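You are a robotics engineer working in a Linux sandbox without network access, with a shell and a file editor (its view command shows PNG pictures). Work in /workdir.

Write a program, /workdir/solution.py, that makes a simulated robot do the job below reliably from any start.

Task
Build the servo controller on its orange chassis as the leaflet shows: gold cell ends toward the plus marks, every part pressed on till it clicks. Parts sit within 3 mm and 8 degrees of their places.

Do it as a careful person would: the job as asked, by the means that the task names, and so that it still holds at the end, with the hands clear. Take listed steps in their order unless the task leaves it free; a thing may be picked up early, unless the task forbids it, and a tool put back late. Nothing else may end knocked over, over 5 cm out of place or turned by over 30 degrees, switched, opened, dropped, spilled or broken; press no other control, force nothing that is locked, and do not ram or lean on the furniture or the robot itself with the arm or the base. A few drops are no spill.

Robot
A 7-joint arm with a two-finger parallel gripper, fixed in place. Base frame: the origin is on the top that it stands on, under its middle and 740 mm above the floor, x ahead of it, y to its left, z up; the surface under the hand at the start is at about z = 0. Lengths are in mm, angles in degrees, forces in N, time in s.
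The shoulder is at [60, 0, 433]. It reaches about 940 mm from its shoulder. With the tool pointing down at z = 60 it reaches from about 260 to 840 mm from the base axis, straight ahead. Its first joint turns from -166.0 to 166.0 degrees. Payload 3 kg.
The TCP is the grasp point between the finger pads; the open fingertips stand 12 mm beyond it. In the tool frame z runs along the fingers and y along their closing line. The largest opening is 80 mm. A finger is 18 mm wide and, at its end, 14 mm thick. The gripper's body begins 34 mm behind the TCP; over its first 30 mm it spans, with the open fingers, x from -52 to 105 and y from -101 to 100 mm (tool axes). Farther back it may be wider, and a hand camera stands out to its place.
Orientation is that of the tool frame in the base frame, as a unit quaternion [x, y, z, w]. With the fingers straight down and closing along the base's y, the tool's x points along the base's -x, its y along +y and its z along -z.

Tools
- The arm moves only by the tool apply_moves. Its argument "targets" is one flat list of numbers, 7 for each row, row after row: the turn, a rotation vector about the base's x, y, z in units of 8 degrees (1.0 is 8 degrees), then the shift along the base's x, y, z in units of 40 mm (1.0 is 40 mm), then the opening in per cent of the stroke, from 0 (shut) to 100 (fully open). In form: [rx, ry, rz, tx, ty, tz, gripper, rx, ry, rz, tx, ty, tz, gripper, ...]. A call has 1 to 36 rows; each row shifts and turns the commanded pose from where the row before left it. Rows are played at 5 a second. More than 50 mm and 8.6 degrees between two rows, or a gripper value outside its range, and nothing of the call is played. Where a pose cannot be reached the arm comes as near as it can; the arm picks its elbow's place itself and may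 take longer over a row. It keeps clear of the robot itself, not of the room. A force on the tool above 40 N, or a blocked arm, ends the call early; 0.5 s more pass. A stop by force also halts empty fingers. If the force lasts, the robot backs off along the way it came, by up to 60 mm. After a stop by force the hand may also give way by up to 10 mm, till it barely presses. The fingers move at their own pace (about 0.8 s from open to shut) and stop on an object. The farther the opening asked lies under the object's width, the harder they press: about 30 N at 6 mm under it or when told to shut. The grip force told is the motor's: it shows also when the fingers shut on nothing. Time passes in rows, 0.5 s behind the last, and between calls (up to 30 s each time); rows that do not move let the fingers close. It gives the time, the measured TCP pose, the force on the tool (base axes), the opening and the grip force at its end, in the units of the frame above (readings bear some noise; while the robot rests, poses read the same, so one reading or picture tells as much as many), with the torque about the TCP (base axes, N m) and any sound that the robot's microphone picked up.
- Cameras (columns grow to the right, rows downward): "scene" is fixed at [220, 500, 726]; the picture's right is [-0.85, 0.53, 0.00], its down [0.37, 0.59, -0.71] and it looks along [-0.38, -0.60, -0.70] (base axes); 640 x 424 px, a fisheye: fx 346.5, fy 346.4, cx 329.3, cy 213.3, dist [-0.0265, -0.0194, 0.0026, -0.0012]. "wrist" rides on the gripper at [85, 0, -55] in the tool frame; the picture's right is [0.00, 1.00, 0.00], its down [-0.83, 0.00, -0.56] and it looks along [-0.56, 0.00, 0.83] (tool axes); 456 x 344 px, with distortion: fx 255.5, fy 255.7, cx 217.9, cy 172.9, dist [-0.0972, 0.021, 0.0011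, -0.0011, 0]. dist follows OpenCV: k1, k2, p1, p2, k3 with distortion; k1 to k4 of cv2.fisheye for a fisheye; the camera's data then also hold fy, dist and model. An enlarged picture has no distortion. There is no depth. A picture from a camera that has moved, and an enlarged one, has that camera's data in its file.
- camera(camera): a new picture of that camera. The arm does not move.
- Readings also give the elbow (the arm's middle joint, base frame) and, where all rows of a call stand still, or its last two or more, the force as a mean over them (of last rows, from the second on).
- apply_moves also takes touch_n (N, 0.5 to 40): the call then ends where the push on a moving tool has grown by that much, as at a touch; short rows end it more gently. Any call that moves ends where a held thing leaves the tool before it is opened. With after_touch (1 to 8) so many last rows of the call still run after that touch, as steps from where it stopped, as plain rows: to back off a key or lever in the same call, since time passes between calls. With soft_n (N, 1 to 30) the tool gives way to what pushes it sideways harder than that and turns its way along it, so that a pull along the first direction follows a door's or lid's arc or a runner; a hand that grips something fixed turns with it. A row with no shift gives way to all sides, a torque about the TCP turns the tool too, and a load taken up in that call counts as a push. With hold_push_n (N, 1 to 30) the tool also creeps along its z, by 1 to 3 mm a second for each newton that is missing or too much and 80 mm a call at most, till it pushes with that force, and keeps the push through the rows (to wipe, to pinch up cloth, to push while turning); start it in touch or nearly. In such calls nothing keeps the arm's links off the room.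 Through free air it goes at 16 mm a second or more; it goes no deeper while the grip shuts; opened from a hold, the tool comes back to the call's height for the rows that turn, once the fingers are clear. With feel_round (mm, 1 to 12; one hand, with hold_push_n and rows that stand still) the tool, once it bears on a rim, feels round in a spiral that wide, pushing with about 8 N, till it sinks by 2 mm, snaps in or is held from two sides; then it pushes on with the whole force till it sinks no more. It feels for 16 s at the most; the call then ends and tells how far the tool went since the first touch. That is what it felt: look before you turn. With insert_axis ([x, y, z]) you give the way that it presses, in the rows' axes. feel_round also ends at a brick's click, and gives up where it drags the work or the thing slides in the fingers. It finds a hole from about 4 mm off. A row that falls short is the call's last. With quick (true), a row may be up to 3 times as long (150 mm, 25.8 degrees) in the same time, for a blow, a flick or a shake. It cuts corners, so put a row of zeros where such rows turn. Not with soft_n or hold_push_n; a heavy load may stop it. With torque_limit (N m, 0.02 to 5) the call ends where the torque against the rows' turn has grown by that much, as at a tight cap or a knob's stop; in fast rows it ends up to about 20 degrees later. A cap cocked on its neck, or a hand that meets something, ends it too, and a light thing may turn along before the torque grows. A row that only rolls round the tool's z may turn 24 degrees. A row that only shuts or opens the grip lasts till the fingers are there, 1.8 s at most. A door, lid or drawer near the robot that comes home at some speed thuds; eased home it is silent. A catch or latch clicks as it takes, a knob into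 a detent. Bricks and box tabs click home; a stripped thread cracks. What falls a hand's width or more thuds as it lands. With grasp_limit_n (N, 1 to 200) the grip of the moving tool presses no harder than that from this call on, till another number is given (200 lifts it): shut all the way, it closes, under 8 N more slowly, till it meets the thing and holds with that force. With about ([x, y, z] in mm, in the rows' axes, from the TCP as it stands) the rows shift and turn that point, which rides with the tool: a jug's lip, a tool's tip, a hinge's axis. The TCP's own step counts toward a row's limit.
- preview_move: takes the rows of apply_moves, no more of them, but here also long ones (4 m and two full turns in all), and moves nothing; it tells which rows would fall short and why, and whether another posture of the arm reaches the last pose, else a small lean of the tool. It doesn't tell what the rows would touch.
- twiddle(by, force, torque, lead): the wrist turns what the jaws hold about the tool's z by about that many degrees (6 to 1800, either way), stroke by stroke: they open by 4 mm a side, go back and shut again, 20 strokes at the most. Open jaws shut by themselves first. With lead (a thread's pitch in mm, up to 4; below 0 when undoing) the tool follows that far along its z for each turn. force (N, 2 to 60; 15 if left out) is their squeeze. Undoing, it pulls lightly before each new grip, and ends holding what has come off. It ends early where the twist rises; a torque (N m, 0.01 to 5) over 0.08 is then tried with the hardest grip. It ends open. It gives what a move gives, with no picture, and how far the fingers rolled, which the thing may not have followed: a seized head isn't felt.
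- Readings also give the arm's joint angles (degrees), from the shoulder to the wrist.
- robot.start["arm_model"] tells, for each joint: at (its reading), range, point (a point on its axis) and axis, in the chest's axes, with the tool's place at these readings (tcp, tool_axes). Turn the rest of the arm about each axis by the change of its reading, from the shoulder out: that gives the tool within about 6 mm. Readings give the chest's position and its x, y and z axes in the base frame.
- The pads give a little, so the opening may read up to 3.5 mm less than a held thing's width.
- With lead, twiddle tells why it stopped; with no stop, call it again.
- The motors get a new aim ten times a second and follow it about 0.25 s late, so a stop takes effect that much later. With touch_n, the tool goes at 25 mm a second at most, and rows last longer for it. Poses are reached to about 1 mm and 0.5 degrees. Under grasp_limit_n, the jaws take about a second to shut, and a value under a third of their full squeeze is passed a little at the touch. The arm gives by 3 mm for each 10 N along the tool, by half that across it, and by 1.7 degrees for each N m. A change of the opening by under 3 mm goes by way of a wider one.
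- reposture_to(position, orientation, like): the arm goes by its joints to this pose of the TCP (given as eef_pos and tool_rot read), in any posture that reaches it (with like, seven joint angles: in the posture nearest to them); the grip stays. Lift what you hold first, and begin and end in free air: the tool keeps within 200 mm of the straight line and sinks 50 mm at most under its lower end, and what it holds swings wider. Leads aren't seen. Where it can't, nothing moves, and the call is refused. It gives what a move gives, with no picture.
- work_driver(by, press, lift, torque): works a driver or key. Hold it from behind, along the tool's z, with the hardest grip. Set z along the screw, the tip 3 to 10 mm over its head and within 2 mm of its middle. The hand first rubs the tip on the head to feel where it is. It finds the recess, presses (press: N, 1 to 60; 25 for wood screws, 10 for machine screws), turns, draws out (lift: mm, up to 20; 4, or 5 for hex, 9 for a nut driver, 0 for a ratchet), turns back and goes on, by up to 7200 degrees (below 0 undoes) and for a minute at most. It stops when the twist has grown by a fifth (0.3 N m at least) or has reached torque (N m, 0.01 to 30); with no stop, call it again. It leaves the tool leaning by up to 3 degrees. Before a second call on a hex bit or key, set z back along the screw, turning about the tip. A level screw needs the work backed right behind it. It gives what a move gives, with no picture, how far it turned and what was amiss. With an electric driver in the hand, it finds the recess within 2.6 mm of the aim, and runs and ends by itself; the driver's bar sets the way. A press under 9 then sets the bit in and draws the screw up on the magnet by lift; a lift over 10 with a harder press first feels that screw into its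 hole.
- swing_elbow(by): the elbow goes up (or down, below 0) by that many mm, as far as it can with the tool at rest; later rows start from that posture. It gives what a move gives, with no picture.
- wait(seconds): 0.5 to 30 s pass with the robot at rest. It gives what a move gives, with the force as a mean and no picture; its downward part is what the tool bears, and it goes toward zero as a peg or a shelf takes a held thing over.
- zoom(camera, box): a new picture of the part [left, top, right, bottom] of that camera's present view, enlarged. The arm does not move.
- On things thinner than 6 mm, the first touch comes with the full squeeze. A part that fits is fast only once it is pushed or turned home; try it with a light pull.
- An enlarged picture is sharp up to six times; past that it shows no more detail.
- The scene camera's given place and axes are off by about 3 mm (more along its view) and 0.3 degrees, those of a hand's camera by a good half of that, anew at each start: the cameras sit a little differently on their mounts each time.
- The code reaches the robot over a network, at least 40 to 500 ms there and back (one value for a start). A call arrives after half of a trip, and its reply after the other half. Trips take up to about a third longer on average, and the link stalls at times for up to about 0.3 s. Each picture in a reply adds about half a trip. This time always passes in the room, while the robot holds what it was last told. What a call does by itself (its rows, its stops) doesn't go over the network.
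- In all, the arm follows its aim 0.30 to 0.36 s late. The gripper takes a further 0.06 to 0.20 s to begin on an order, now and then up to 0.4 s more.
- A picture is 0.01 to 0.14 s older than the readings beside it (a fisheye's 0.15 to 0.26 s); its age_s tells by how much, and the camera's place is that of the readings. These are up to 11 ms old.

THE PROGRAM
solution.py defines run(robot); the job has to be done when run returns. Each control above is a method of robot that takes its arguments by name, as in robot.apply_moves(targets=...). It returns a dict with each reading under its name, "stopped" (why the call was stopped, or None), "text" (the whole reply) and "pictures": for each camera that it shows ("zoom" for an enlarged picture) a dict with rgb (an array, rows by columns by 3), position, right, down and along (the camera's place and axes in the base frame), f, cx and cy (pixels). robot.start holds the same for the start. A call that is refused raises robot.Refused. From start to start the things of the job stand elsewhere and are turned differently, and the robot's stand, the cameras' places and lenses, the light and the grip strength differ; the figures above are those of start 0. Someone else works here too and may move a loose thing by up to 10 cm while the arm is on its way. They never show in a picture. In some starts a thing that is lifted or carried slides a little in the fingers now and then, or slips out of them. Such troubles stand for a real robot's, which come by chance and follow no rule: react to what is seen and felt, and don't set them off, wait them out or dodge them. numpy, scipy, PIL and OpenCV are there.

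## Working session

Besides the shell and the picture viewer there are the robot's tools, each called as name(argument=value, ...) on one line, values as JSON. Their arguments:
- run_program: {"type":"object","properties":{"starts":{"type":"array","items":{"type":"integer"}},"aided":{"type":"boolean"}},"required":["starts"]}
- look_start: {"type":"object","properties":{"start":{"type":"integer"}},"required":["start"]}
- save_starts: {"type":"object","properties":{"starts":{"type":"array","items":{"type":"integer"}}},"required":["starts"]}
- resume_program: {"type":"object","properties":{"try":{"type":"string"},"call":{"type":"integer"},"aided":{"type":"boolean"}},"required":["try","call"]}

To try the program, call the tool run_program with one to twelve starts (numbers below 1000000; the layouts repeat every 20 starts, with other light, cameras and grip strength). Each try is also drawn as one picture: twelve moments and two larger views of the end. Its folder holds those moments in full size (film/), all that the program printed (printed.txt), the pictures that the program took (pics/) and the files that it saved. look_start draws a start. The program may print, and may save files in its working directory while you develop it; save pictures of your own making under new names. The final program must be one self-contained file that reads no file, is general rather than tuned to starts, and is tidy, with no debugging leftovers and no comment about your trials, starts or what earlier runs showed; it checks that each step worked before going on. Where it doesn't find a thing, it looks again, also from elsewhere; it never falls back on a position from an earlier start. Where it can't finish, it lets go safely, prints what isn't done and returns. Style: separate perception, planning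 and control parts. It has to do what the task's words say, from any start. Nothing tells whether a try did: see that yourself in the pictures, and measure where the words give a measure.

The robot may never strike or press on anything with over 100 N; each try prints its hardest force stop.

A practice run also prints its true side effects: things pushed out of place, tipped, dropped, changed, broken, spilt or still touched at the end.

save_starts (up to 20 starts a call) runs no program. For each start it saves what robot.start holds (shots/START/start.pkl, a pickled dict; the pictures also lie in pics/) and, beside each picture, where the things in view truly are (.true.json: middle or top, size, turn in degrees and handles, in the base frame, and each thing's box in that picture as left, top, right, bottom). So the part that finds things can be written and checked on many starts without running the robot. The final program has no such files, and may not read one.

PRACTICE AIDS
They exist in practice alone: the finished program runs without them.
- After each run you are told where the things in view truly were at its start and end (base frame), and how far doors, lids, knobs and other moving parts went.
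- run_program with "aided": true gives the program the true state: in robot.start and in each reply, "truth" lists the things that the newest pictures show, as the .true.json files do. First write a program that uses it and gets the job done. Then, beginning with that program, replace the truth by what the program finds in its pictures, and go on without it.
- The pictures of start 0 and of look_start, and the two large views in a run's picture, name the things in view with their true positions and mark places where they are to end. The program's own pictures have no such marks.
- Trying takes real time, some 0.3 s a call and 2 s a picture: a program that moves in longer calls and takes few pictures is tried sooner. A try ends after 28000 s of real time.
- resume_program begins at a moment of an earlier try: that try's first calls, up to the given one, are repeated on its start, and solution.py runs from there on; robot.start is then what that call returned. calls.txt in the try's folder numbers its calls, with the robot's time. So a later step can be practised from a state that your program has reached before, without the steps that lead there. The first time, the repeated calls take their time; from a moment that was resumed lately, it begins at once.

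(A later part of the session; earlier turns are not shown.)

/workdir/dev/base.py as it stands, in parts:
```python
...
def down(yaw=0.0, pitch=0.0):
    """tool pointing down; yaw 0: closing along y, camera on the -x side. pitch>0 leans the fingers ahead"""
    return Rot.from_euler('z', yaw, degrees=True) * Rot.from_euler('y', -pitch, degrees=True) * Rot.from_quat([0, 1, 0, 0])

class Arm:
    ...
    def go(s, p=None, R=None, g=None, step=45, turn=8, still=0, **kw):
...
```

run_program(starts=[0])

```text
start 0: the program ran to its end; ended at 7 s after 23 calls; force stops 0; side effects: none; picture: runs/004_start0/film.png
truly, at the start (base frame, mm): main board middle [319.0, 287.0, 26.0], turned -163.0 degrees; display module middle [423.0, 185.0, 9.0], turned 52.0 degrees; driver module middle [398.0, 69.0, 11.0], turned -120.0 degrees; relay middle [172.0, 147.0, 11.0], turned -2.0 degrees; fuse middle [424.0, 128.0, 10.0], turned 91.0 degrees; terminal block middle [243.0, 151.0, 10.0], turned 152.0 degrees; lithium cell middle [397.0, 7.0, 9.0], turned -137.0 degrees; lithium cell middle [374.0, -137.0, 9.0], turned 117.0 degrees; controller hood middle [369.0, -402.0, 29.0], turned 153.0 degrees; servo controller leaflet middle [586.0, -50.0, 133.0], turned -90.0 degrees; cell rest middle [195.0, -230.0, 7.0], turned -90.0 degrees
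truly, at the end (base frame, mm): main board middle [319.0, 287.0, 26.0], turned -163.0 degrees; display module middle [423.0, 185.0, 9.0], turned 52.0 degrees; driver module middle [398.0, 69.0, 11.0], turned -120.0 degrees; relay middle [172.0, 147.0, 11.0], turned -2.0 degrees; fuse middle [424.0, 128.0, 10.0], turned 91.0 degrees; terminal block middle [243.0, 151.0, 10.0], turned 152.0 degrees; buzzer middle [340.0, -200.0, 9.0], turned -177.0 degrees; lithium cell middle [397.0, 7.0, 9.0], turned -137.0 degrees; lithium cell middle [374.0, -137.0, 9.0], turned 117.0 degrees; controller hood middle [369.0, -402.0, 29.0], turned 153.0 degrees; cell rest middle [195.0, -230.0, 7.0], turned -90.0 degrees; servo controller leaflet middle [586.0, -50.0, 133.0], turned -90.0 degrees; joint servo middle [282.0, 380.0, 16.0], turned 96.0 degrees
t: 6.8
eef_pos: [300.3, -30.1, 199.5]
tool_rot: [-0.002, 0.965, 0.001, -0.261]
wrist_force: [0.4, -0.6, -1.6]
ft_torque: [-0.03, 0.01, 0.02]
gripper_width: 79.8
grasp_force: 0.1
joint angles: [45.5, -6.7, -53.2, 163.6, -10.9, 51.3, 2.7]
elbow: [116.4, -37.8, 751.5]
joints allow a turn about the tool's z of: [110.0, -250.0]
chest position: [-0.2, -0.0, 432.9]
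chest axes: [[1.0, 0.0, 0.0], [0.0, 1.0, 0.0], [0.0, 0.0, 1.0]]
taken
```

```bash
cd /workdir; cat > dev/util.py <<'E'
import json, numpy as np, cv2, glob
def load(png):
    d=json.load(open(png[:-4]+'.json'))
    d={k:(np.array(v,float) if isinstance(v,list) else v) for k,v in d.items()}
    d['rgb']=cv2.imread(png)[:,:,::-1].copy()
    return d
def proj(c,P):
    P=np.asarray(P,float)-c['position']
    x=P@c['right'];y=P@c['down'];z=P@c['along']
    x=x/z;y=y/z
    if 'dist' in c and c.get('model')=='radial':
        k1,k2,p1,p2,k3=c['dist'];r2=x*x+y*y;s=1+k1*r2+k2*r2*r2+k3*r2**3
        x,y=x*s+2*p1*x*y+p2*(r2+2*x*x),y*s+p1*(r2+2*y*y)+2*p2*x*y
    return np.stack([c['f']*x+c['cx'],c.get('fy',c['f'])*y+c['cy']],-1)
def ray(c,uv):
    uv=np.asarray(uv,float)
    x=(uv[...,0]-c['cx'])/c['f'];y=(uv[...,1]-c['cy'])/c.get('fy',c['f'])
    if 'dist' in c and c.get('model')=='radial':
        k1,k2,p1,p2,k3=c['dist'];x0,y0=x,y
        for _ in range(20):
            r2=x*x+y*y;s=1+k1*r2+k2*r2*r2+k3*r2**3
            x,y=(x0-2*p1*x*y-p2*(r2+2*x*x))/s,(y0-p1*(r2+2*y*y)-2*p2*x*y)/s
    return x[...,None]*c['right']+y[...,None]*c['down']+c['along']
def onz(c,uv,z):
    d=ray(c,uv); return c['position']+d*((z-c['position'][2])/d[...,2])[...,None]
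def plane(cams,o,u,v,W,H,res):
    """mosaic of plane o+a*u+b*v"""
    a,b=np.meshgrid(np.arange(int(W/res))*res,np.arange(int(H/res))*res)
    P=np.array(o)+a[...,None]*np.array(u)+b[...,None]*np.array(v)
    out=np.zeros(a.shape+(3,),np.uint8);best=np.zeros(a.shape)
    for c in cams:
        uv=proj(c,P).astype(np.float32);h,w=c['rgb'].shape[:2]
        m=np.minimum(np.minimum(uv[...,0],w-1-uv[...,0]),np.minimum(uv[...,1],h-1-uv[...,1]))
        im=cv2.remap(c['rgb'],uv[...,0],uv[...,1],cv2.INTER_CUBIC)
        k=m>best;out[k]=im[k];best[k]=m[k]
    return out
def save(n,im): cv2.imwrite(n,im[:,:,::-1] if im.ndim==3 else im)
E
cd dev; python3 - <<'E'
from util import *
cams=[load(p) for p in sorted(glob.glob('../runs/004_start0/pics/*zoom.png'))]
print(cams[0]['f'],cams[0]['rgb'].shape)
t=np.radians(27)
v=-np.array([np.sin(t),0,np.cos(t)])
o=np.array([490,160,0])-v*295
im=plane(cams,o,[0,-1,0],v,420,297,0.2)
save('leaf.png',im)
save('l1.png',im[100:850,0:1270]); save('l2.png',im[100:850,830:2100]); save('l3.png',im[780:,0:1270]); save('l4.png',im[780:,830:2100])
E
```

```text
1591.0 (347, 456, 3)
```

View /workdir/dev/leaf.png

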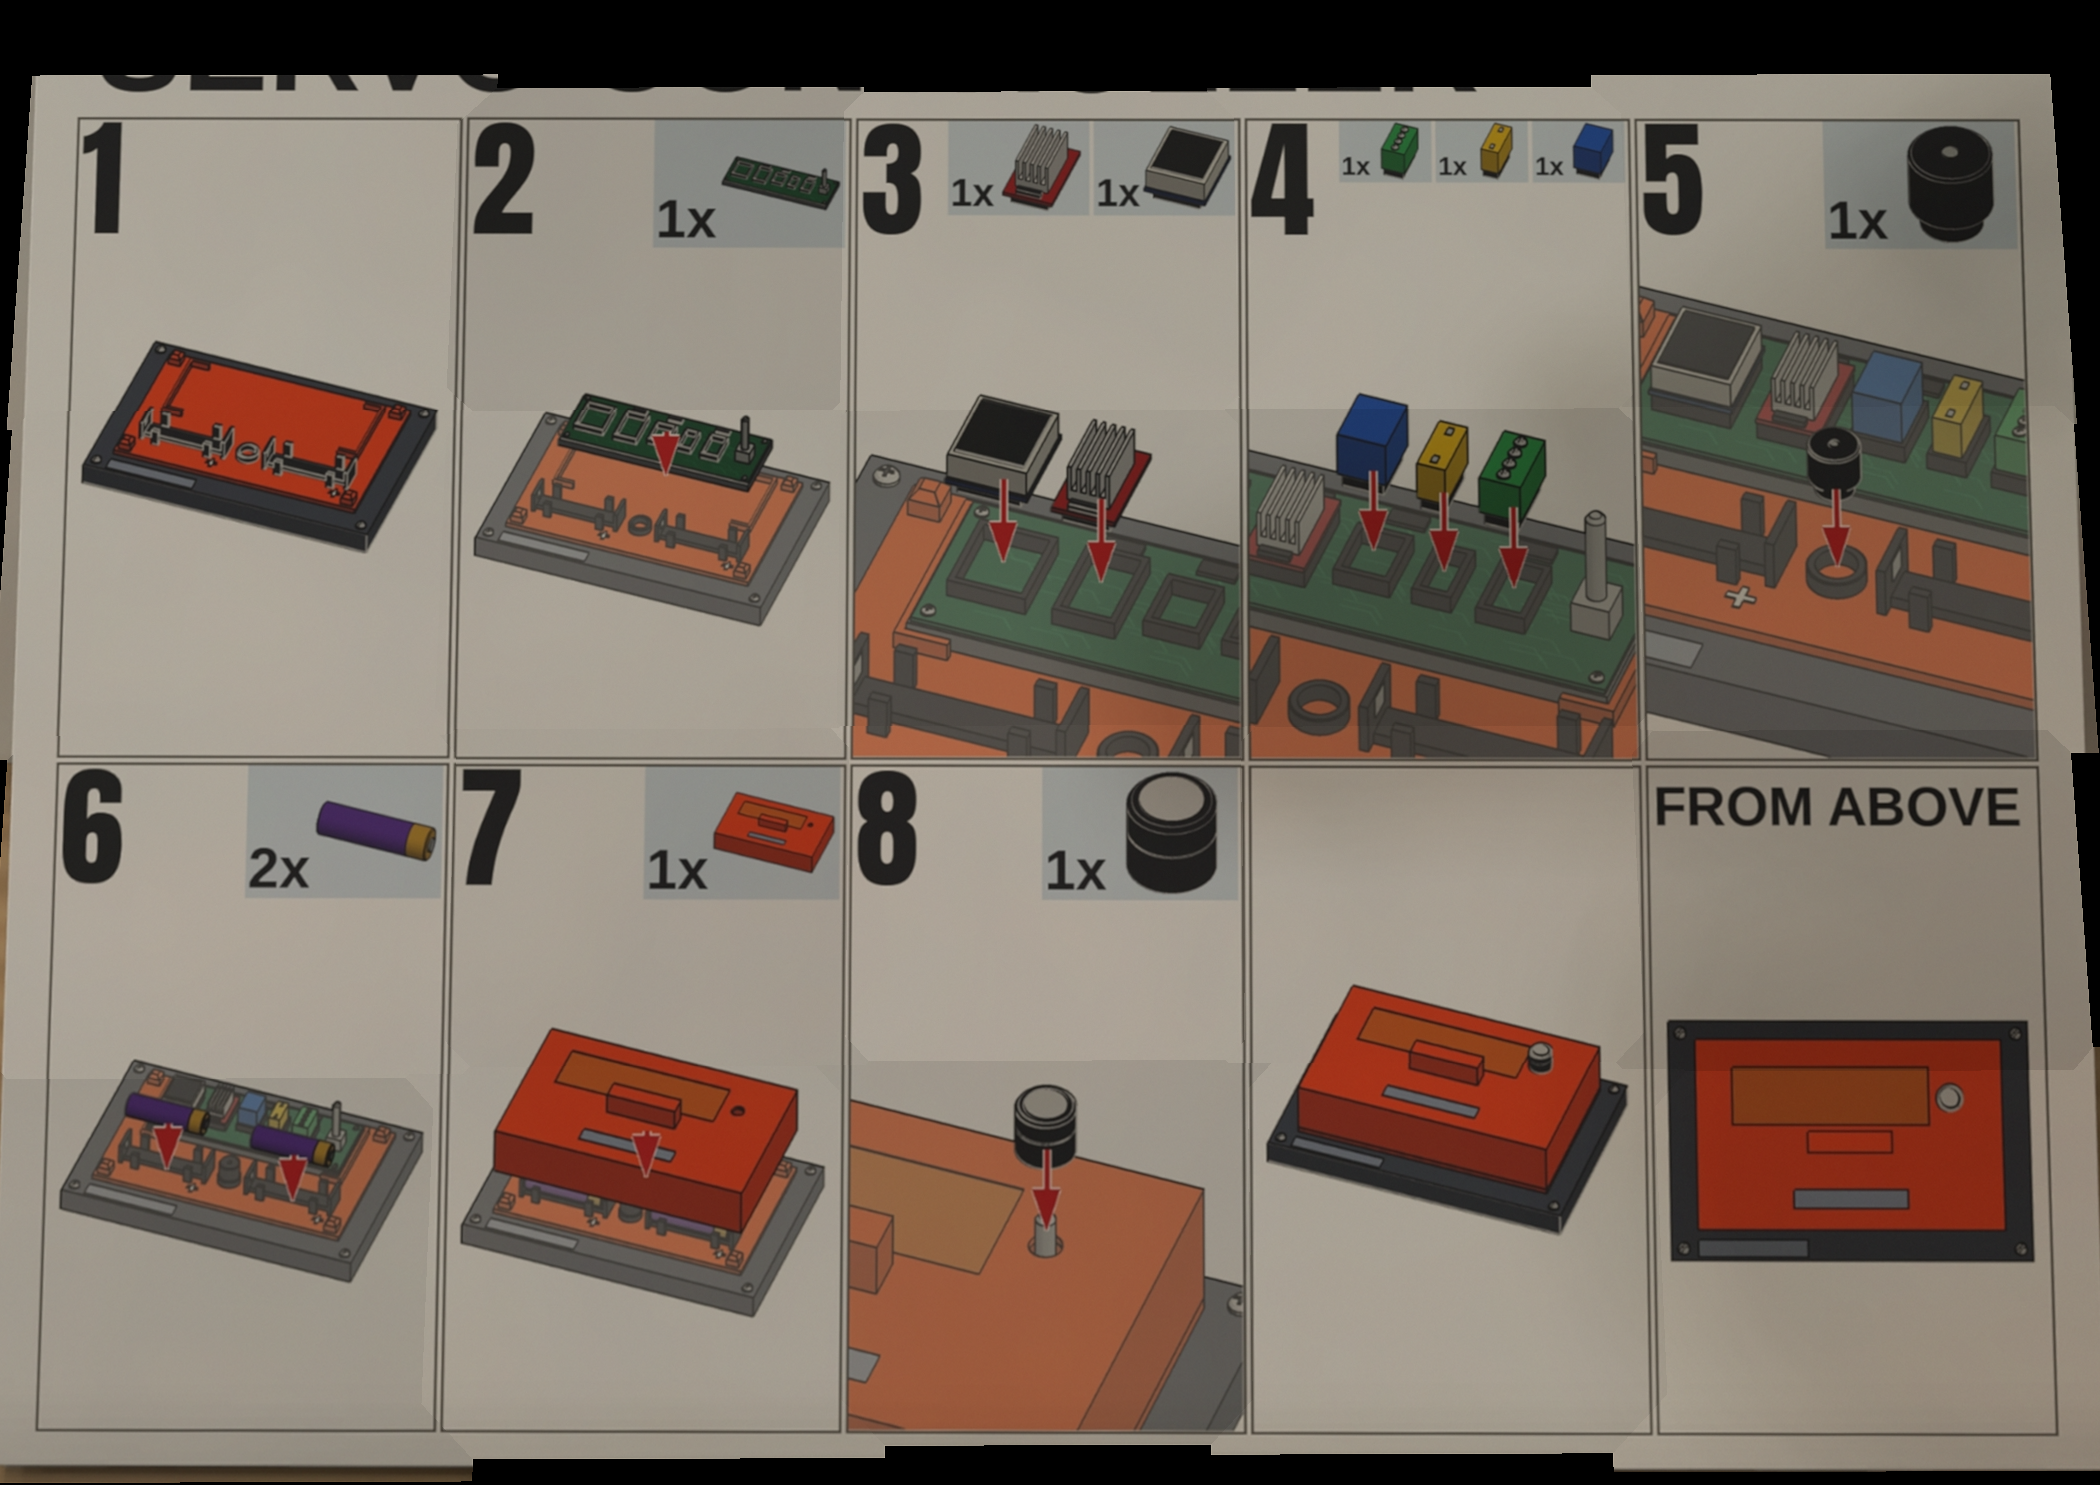

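```bash
cd /workdir/dev; python3 - <<'E'
import re
s=open('util.py').read()
s=s.replace("""    x=x/z;y=y/z
""","""    if c.get('model')=='fisheye':
        r=np.hypot(x,y)+1e-9;th=np.arctan2(r,z);k=c['dist'];td=th*(1+k[0]*th**2+k[1]*th**4+k[2]*th**6+k[3]*th**8)
        td=np.where(th>1.3,9,td)
        return np.stack([c['f']*x/r*td+c['cx'],c['fy']*y/r*td+c['cy']],-1)
    z=np.where(z<1,1e-3,z)
    x=x/z;y=y/z
""")
open('util.py','w').write(s)
E
python3 - <<'E'
from util import *
ims=[]
for s in [0,2,3,7,9,11,14,15,18]:
    c=load(f'../shots/{s}/pics/000_scene.png')
    im=plane([c],[800,650,0],[0,-1,0],[-1,0,0],1300,1000,2.2)
    px=lambda x,y:(int((650-y)/2.2),int((800-x)/2.2))
    cv2.circle(im,px(60,0),3,(255,0,0),-1);cv2.circle(im,px(60,0),int(200/2.2),(255,0,0),1);cv2.circle(im,px(60,0),int(260/2.2),(0,255,0),1)
    for x in json.load(open(f'../shots/{s}/pics/000_scene.true.json'))['things']:
        cv2.circle(im,px(*x['centre'][:2]),8,(0,255,255),1)
    cv2.putText(im,str(s),(20,40),0,1,(255,0,0),2)
    ims.append(im)
save('m.png',np.vstack([np.hstack(ims[i*3:i*3+3]) for i in range(3)]))
E
```

```text
(no output)
```

View /workdir/dev/m.png

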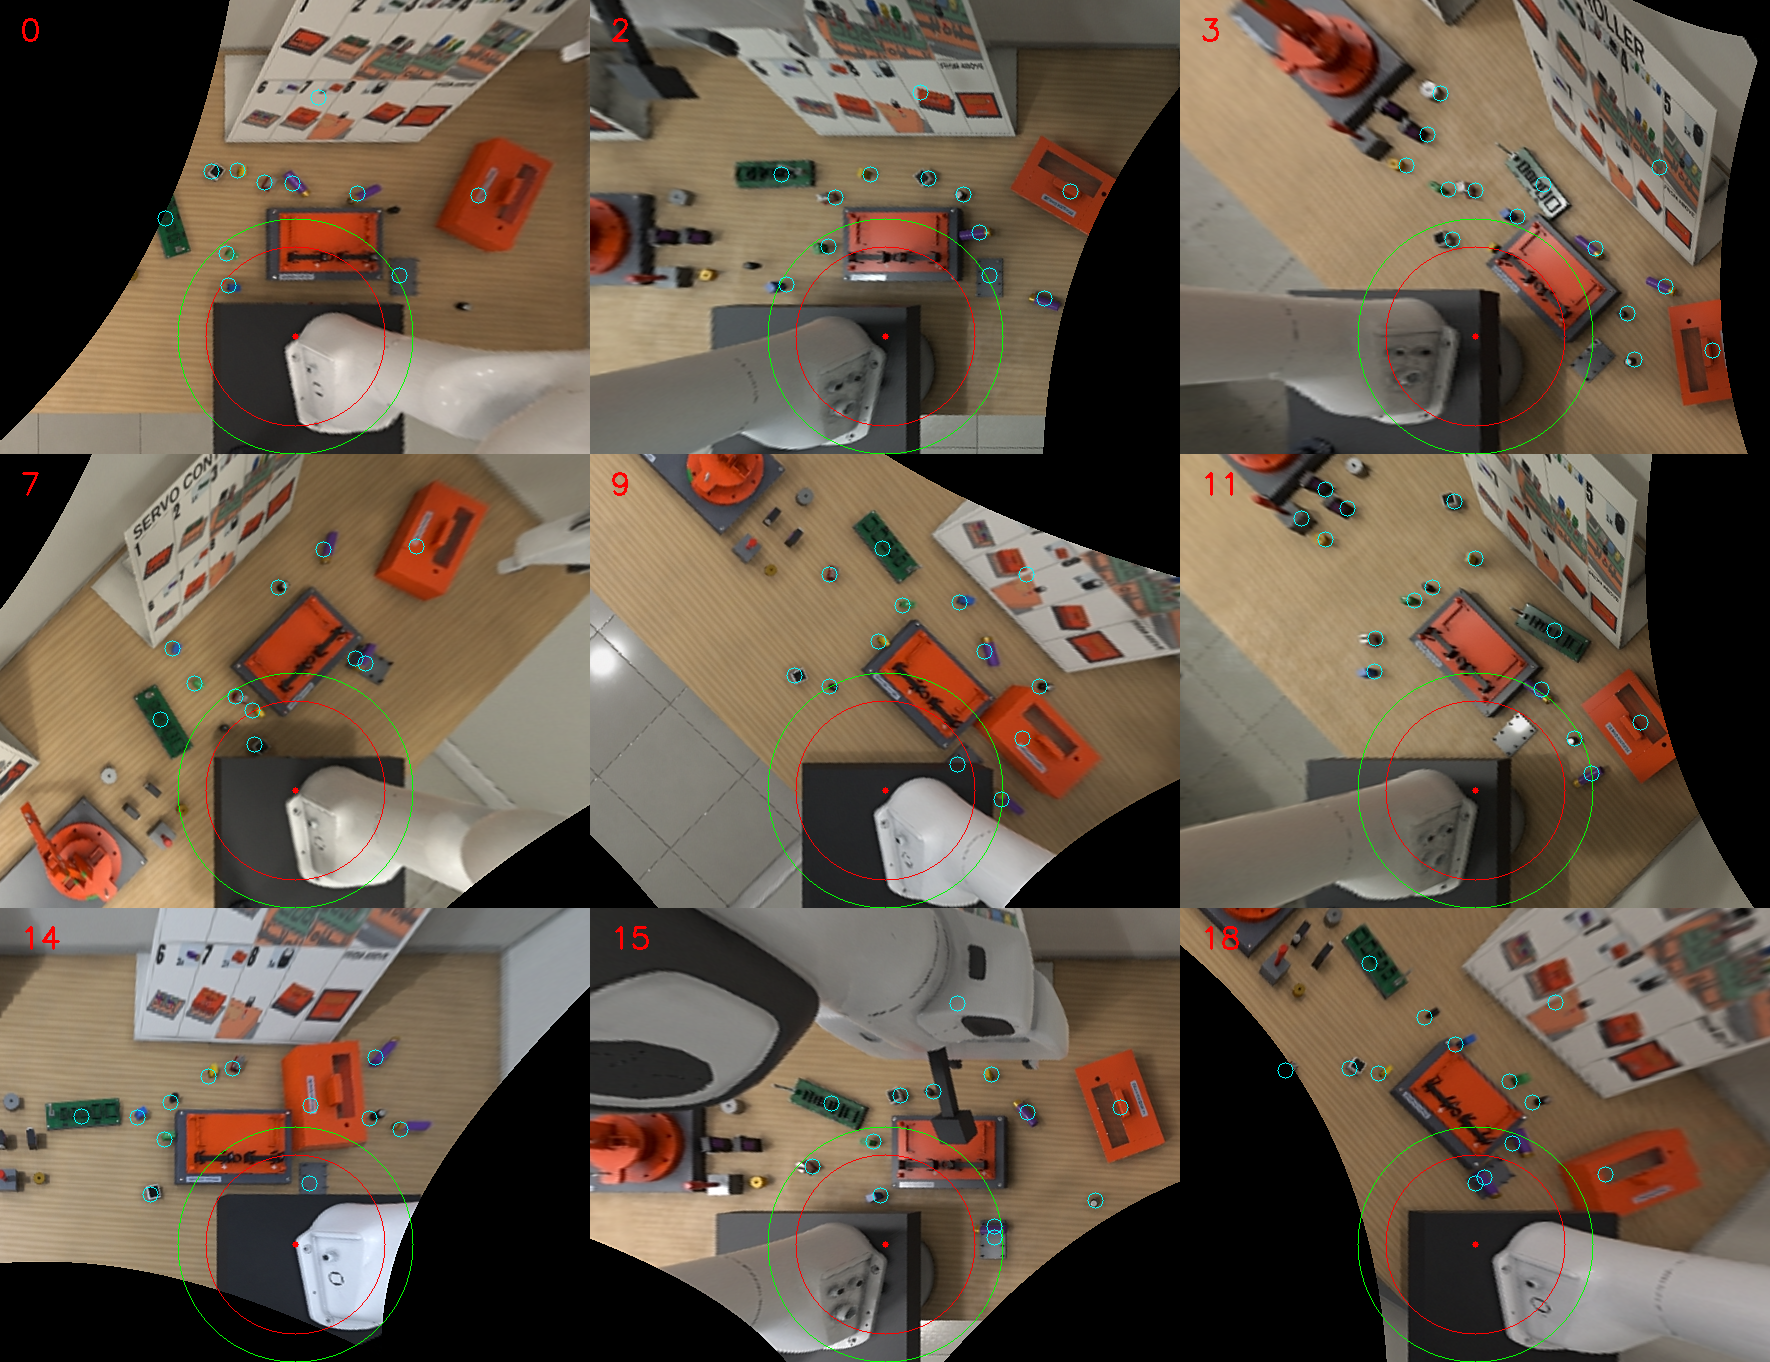

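```bash
cd /workdir; cat dev/base.py > solution.py; cat >> solution.py <<'E'
def run(robot):
    a=Arm(robot)
    r=a.go([330,-50,200],down(0,0))
    def pv(p,R):
        w=(R*a.R.inv()).as_rotvec(degrees=True)
        d=np.array(p)-a.p
        rows=list(w/8)+[0,0,0,100]+[0,0,0,d[0]/40,d[1]/40,0,100]+[0,0,0,0,0,d[2]/40,100]
        t=time.time()
        r=robot.preview_move(targets=[float(v) for v in rows])
        return r
    for p,yaw in [([235,-50,30],0),([235,-50,30],90),([235,-50,30],-90),([235,-50,30],179),([235,0,30],0),([235,0,30],90),([235,0,30],179),([260,0,30],0),([260,0,30],90),([290,0,30],0),([168,11,12],179),([172,147,12],0),([172,147,12],90),([172,147,12],-140),([161,90,12],-140)]:
        r=pv(p,down(yaw)); print(p,yaw,r['text'])
    print({k:v for k,v in r.items() if k!='truth'})
E
```

```text
(no output)
```

run_program(starts=[0], aided=true)

```text
start 0: the program ran to its end; ended at 6 s after 16 calls; force stops 0; side effects: none; picture: runs/005_start0/film.png
truly, at the start (base frame, mm): main board middle [319.0, 287.0, 26.0], turned -163.0 degrees; display module middle [423.0, 185.0, 9.0], turned 52.0 degrees; driver module middle [398.0, 69.0, 11.0], turned -120.0 degrees; relay middle [172.0, 147.0, 11.0], turned -2.0 degrees; fuse middle [424.0, 128.0, 10.0], turned 91.0 degrees; terminal block middle [243.0, 151.0, 10.0], turned 152.0 degrees; lithium cell middle [397.0, 7.0, 9.0], turned -137.0 degrees; lithium cell middle [374.0, -137.0, 9.0], turned 117.0 degrees; controller hood middle [369.0, -402.0, 29.0], turned 153.0 degrees; servo controller leaflet middle [586.0, -50.0, 133.0], turned -90.0 degrees; cell rest middle [195.0, -230.0, 7.0], turned -90.0 degrees
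truly, at the end (base frame, mm): main board middle [319.0, 287.0, 26.0], turned -163.0 degrees; display module middle [423.0, 185.0, 9.0], turned 52.0 degrees; driver module middle [398.0, 69.0, 11.0], turned -120.0 degrees; relay middle [172.0, 147.0, 11.0], turned -2.0 degrees; fuse middle [424.0, 128.0, 10.0], turned 91.0 degrees; terminal block middle [243.0, 151.0, 10.0], turned 152.0 degrees; buzzer middle [340.0, -200.0, 9.0], turned -177.0 degrees; lithium cell middle [397.0, 7.0, 9.0], turned -137.0 degrees; lithium cell middle [374.0, -137.0, 9.0], turned 117.0 degrees; controller hood middle [369.0, -402.0, 29.0], turned 153.0 degrees; servo controller leaflet middle [586.0, -50.0, 133.0], turned -90.0 degrees; cell rest middle [195.0, -230.0, 7.0], turned -90.0 degrees
by 90.0 mm and 0.0 degrees; no clear posture reaches the last pose from here; it does with the tool turned by [-21.0, 21.0, 0.0] degrees about the base axes)
[235, 0, 30] 90 would fall short: row 2, 3 (row 2: joint 4 at its end (1 is at the shoulder); short by 91.0 mm and 0.0 degrees; no clear posture reaches the last pose from here; it does with the tool turned by [-21.0, 21.0, 0.0] degrees about the base axes)
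[235, 0, 30] 179 would fall short: row 1, 2, 3 (row 1: joint 4, 7 at its end (1 is at the shoulder); short by 2.0 mm and 18.0 degrees; another posture of the arm reaches the last pose)
[260, 0, 30] 0 would fall short: row 2, 3 (row 2: joint 4 at its end (1 is at the shoulder); short by 69.0 mm and 0.0 degrees; another posture of the arm reaches the last pose)
[260, 0, 30] 90 would fall short: row 2, 3 (row 2: joint 4 at its end (1 is at the shoulder); short by 69.0 mm and 0.0 degrees; no clear posture reaches the last pose from here; it does with the tool turned by [-15.0, 0.0, 0.0] degrees about the base axes)
[290, 0, 30] 0 would fall short: row 2, 3 (row 2: joint 4 at its end (1 is at the shoulder); short by 40.0 mm and 0.0 degrees; another posture of the arm reaches the last pose)
[168, 11, 12] 179 would fall short: row 1, 2, 3 (row 1: joint 4, 7 at its end (1 is at the shoulder); short by 2.0 mm and 18.0 degrees; no clear posture reaches the last pose from here)
[172, 147, 12] 0 would fall short: row 2, 3 (row 2: joint 4 at its end (1 is at the shoulder); short by 229.0 mm and 0.0 degrees; no clear posture reaches the last pose from here)
[172, 147, 12] 90 would fall short: row 2, 3 (row 2: joint 4 at its end (1 is at the shoulder); short by 229.0 mm and 0.0 degrees; no clear posture reaches the last pose from here)
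[172, 147, 12] -140 would fall short: row 2, 3 (row 2: joint 4 at its end (1 is at the shoulder); short by 229.0 mm and 0.0 degrees; no clear posture reaches the last pose from here)
[161, 90, 12] -140 would fall short: row 2, 3 (row 2: joint 4 at its end (1 is at the shoulder); short by 198.0 mm and 0.0 degrees; no clear posture reaches the last pose from here)
{'stopped': None, 'text': 'would fall short: row 2, 3 (row 2: joint 4 at its end (1 is at the shoulder); short by 198.0 mm and 0.0 degrees; no clear posture reaches the last pose from here)', 'would fall short': 'row 2, 3 (row 2: joint 4 at its end (1 is at the shoulder); short by 198.0 mm and 0.0 degrees; no clear posture reaches the last pose from here)', 'pictures': {}}
```

```bash
cd /workdir; head -6 runs/005_start0/printed.txt; python3 -c "
import pickle
for s in range(20):
    d=pickle.load(open(f'shots/{s}/start.pkl','rb'))
    print(s,d['joint angles'], d['arm_model']['range'] if s in (0,7) else '')
"
```

```text
[235, -50, 30] 0 would fall short: row 2, 3 (row 2: joint 4 at its end (1 is at the shoulder); short by 79.0 mm and 0.0 degrees; no clear posture reaches the last pose from here; it does with the tool turned by [0.0, 15.0, 0.0] degrees about the base axes)
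[235, -50, 30] 90 would fall short: row 2, 3 (row 2: joint 4 at its end (1 is at the shoulder); short by 79.0 mm and 0.0 degrees; no clear posture reaches the last pose from here; it does with the tool turned by [0.0, 15.0, 0.0] degrees about the base axes)
[235, -50, 30] -90 would fall short: row 2, 3 (row 2: joint 4 at its end (1 is at the shoulder); short by 79.0 mm and 0.0 degrees; no clear posture reaches the last pose from here; it does with the tool turned by [0.0, 15.0, 0.0] degrees about the base axes)
[235, -50, 30] 179 would fall short: row 1, 2, 3 (row 1: joint 4, 7 at its end (1 is at the shoulder); short by 2.0 mm and 18.0 degrees; another posture of the arm reaches the last pose)
[235, 0, 30] 0 would fall short: row 2, 3 (row 2: joint 4 at its end (1 is at the shoulder); short by 90.0 mm and 0.0 degrees; no clear posture reaches the last pose from here; it does with the tool turned by [-21.0, 21.0, 0.0] degrees about the base axes)
[235, 0, 30] 90 would fall short: row 2, 3 (row 2: joint 4 at its end (1 is at the shoulder); short by 91.0 mm and 0.0 degrees; no clear posture reaches the last pose from here; it does with the tool turned by [-21.0, 21.0, 0.0] degrees about the base axes)
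0 [32.9, -12.8, -54.5, 143.7, -14.8, 44.6, -10.3] [[-164.0, 164.0], [-99.0, 99.0], [-164.0, 164.0], [6.0, 174.0], [-164.0, 164.0], [-33.0, 179.0], [-209.0, 119.0]]
1 [7.7, -4.6, 3.3, 151.0, 0.5, 33.6, 10.6] 
2 [40.9, -5.9, -54.7, 151.0, -8.9, 32.7, -6.2] 
3 [3.5, -19.3, -25.9, 152.9, -11.7, 45.2, -12.8] 
4 [37.4, -5.9, -49.9, 148.0, -7.6, 36.0, -6.2] 
5 [4.2, 2.4, 1.1, 143.7, -0.1, 33.9, 5.4] 
6 [43.7, -6.2, 3.3, 140.5, 0.5, 45.7, 46.5] 
7 [-20.4, -10.9, -0.8, 156.4, -0.3, 34.6, -20.9] [[-164.0, 164.0], [-99.0, 99.0], [-164.0, 164.0], [6.0, 174.0], [-164.0, 164.0], [-33.0, 179.0], [-209.0, 119.0]]
8 [32.5, 9.0, 0.2, 135.6, -0.1, 35.4, 32.7] 
9 [-36.3, -5.7, -2.2, 148.5, -0.4, 37.2, -38.2] 
10 [-21.8, -10.8, -0.8, 157.9, -0.3, 32.9, -22.4] 
11 [20.2, -2.2, 1.3, 140.5, 0.1, 41.8, 21.5] 
12 [-49.6, -5.9, -0.6, 138.5, -0.1, 47.4, -50.2] 
13 [63.4, -4.6, 2.9, 143.9, 0.4, 40.7, 66.1] 
14 [-28.7, -13.8, 0.1, 151.0, 0.0, 42.8, -28.6] 
15 [-49.2, 2.4, -1.1, 144.2, 0.1, 33.5, -50.3] 
16 [17.9, -7.4, 2.2, 149.9, 0.5, 37.5, 19.7] 
17 [59.1, -1.0, 1.5, 135.2, 0.0, 45.7, 60.6] 
18 [-35.0, -15.3, 0.7, 155.3, 0.3, 40.0, -34.5] 
19 [33.0, 9.2, 0.2, 135.6, -0.1, 35.2, 33.3] 
```

```bash
cd /workdir; cat >> dev/base.py <<'E'

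def project(c, P):
    P = np.asarray(P, float) - c['position']
    z = P @ c['along']; x = P @ c['right'] / z; y = P @ c['down'] / z
    if c.get('model') == 'radial':
        k1, k2, p1, p2, k3 = c['dist']; r2 = x*x + y*y; s = 1 + k1*r2 + k2*r2*r2 + k3*r2**3
        x, y = x*s + 2*p1*x*y + p2*(r2 + 2*x*x), y*s + p1*(r2 + 2*y*y) + 2*p2*x*y
    return np.stack([c['f']*x + c['cx'], c.get('fy', c['f'])*y + c['cy']], -1)

def look_pose(target, dist, yaw, pitch):
    R = down(yaw, pitch)
    cam = np.array(target, float) - R.apply([-0.56, 0, 0.83]) * dist
    return cam - R.apply([85, 0, -55]), R

def zoom_at(robot, c, P, half):
    uv = project(c, P); d = (np.array(P) - c['position']) @ c['along']; h = max(half * c['f'] / d, 29)
    box = [uv[0] - h*1.33, uv[1] - h, uv[0] + h*1.33, uv[1] + h]
    box = [float(np.clip(b, 0, m)) for b, m in zip(box, [456, 344, 456, 344])]
    return robot.zoom(camera='wrist', box=box)['pictures']['zoom']
E
cat dev/base.py > solution.py; cat >> solution.py <<'E'
def run(robot):
    a=Arm(robot)
    def look(t,d,yaw,pitch):
        r=a.go(*look_pose(t,d,yaw,pitch),still=1); print(t,r['stopped'],r['eef_pos'],a.p.round(),r['joint angles'])
        return robot.camera(camera='wrist')['pictures']['wrist']
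    a.go([360,-50,250],down(0,-34))
    c=look([275,-50,15],230,0,-34)
    for x in (235,275,315):
        for y in (-130,-76,-24,30):
            zoom_at(robot,c,[x,y,15],28)
    c=look([275,-50,15],230,0,-60)
    for x in (235,305):
        for y in (-130,-76,-24,30):
            zoom_at(robot,c,[x,y,20],30)
    c=look([140,-50,60],280,0,-75)
    a.go([360,-50,200],down(0,-34))
    c=look([319,287,5],200,17,-34)
    for k in (-54,0,54): zoom_at(robot,c,[319+k*.956,287+k*.292,8],36)
    c=look([319,287,5],220,90,0)
    for k in (-54,0,54): zoom_at(robot,c,[319+k*.956,287+k*.292,15],36)
E
```

```text
(no output)
```

run_program(starts=[0], aided=true)

```text
start 0: the program ran to its end; ended at 20 s after 38 calls; force stops 0; side effects: none; picture: runs/006_start0/film.png
truly, at the start (base frame, mm): main board middle [319.0, 287.0, 26.0], turned -163.0 degrees; display module middle [423.0, 185.0, 9.0], turned 52.0 degrees; driver module middle [398.0, 69.0, 11.0], turned -120.0 degrees; relay middle [172.0, 147.0, 11.0], turned -2.0 degrees; fuse middle [424.0, 128.0, 10.0], turned 91.0 degrees; terminal block middle [243.0, 151.0, 10.0], turned 152.0 degrees; lithium cell middle [397.0, 7.0, 9.0], turned -137.0 degrees; lithium cell middle [374.0, -137.0, 9.0], turned 117.0 degrees; controller hood middle [369.0, -402.0, 29.0], turned 153.0 degrees; servo controller leaflet middle [586.0, -50.0, 133.0], turned -90.0 degrees; cell rest middle [195.0, -230.0, 7.0], turned -90.0 degrees
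truly, at the end (base frame, mm): main board middle [319.0, 287.0, 26.0], turned -163.0 degrees; display module middle [423.0, 185.0, 9.0], turned 52.0 degrees; relay middle [172.0, 147.0, 11.0], turned -2.0 degrees; terminal block middle [243.0, 151.0, 10.0], turned 152.0 degrees; controller hood middle [369.0, -402.0, 29.0], turned 153.0 degrees; joint servo middle [282.0, 380.0, 16.0], turned 96.0 degrees; thumb nut middle [200.0, 365.0, 7.0], turned -90.0 degrees; counterweight middle [365.0, 425.0, 7.0], turned -90.0 degrees; joint servo middle [278.0, 445.0, 16.0], turned -84.0 degrees; index pin middle [195.0, 435.0, 33.0], turned -90.0 degrees; pin stand middle [195.0, 435.0, 11.0], turned -90.0 degrees; lower arm link middle [322.0, 590.0, 132.0], turned to 25.0 degrees (shut -20.0, open 40.0); forearm link middle [397.0, 590.0, 113.0], turned to 25.0 degrees (shut -30.0, open 45.0); arm turret middle [279.0, 591.0, 53.0], turned to -90.0 degrees (shut -135.0, open 45.0); servo controller leaflet middle [592.0, -50.0, 133.0], turned -90.0 degrees
truly, parts that move: forearm link turns from -30 (shut) to 45 (open) degrees: 25 at the start, 25 to 25 on the way, 25 at the end; lower arm link turns from -20 (shut) to 40 (open) degrees: 25 at the start, 25 to 25 on the way, 25 at the end; arm turret turns from -135 (shut) to 45 (open) degrees: -90 at the start, -90 to -90 on the way, -90 at the end
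[275, -50, 15] None [315.0, -51.0, 152.7] [315. -50. 152.] [38.0, 14.1, -42.6, 157.1, 7.8, 46.8, -13.7]
[275, -50, 15] None [371.2, -49.8, 121.2] [371. -50. 121.] [27.8, 42.0, -31.1, 125.9, 13.0, 79.2, -18.6]
[140, -50, 60] None [294.1, -49.9, 176.0] [293. -50. 175.] [30.9, 37.2, -33.6, 133.8, 7.6, 90.5, -18.3]
[319, 287, 5] None [358.3, 298.0, 112.2] [357. 299. 112.] [56.2, 32.8, -14.9, 126.1, 25.6, 57.0, 3.6]
[319, 287, 5] None [319.2, 248.2, 132.2] [319. 249. 133.] [48.9, 15.2, -2.9, 160.8, 8.4, 4.0, -52.2]
```

```bash
cd /workdir/dev; ls ../runs/006_start0/pics/*.png | xargs -n1 basename | tr '\n' ' '; python3 - <<'E'
from util import *
Z=sorted(glob.glob('../runs/006_start0/pics/*zoom.png'))
cams=[load(p) for p in Z[:12]]
im=plane(cams,[365,80,14],[0,-1,0],[-1,0,0],260,180,0.16)
save('m.png',im)
cams=[load(p) for p in Z[12:20]]
im=plane(cams,[365,80,14],[0,-1,0],[-1,0,0],260,180,0.16)
save('m2.png',im)
E
```

```text
000_scene.png 000_wrist.png 003_wrist.png 004_zoom.png 005_zoom.png 006_zoom.png 007_zoom.png 008_zoom.png 009_zoom.png 010_zoom.png 011_zoom.png 012_zoom.png 013_zoom.png 014_zoom.png 016_zoom.png 018_wrist.png 019_zoom.png 020_zoom.png 021_zoom.png 022_zoom.png 023_zoom.png 024_zoom.png 025_zoom.png 026_zoom.png 028_wrist.png 032_wrist.png 033_zoom.png 034_zoom.png 035_zoom.png 038_wrist.png 039_zoom.png 040_zoom.png 041_zoom.png 
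```

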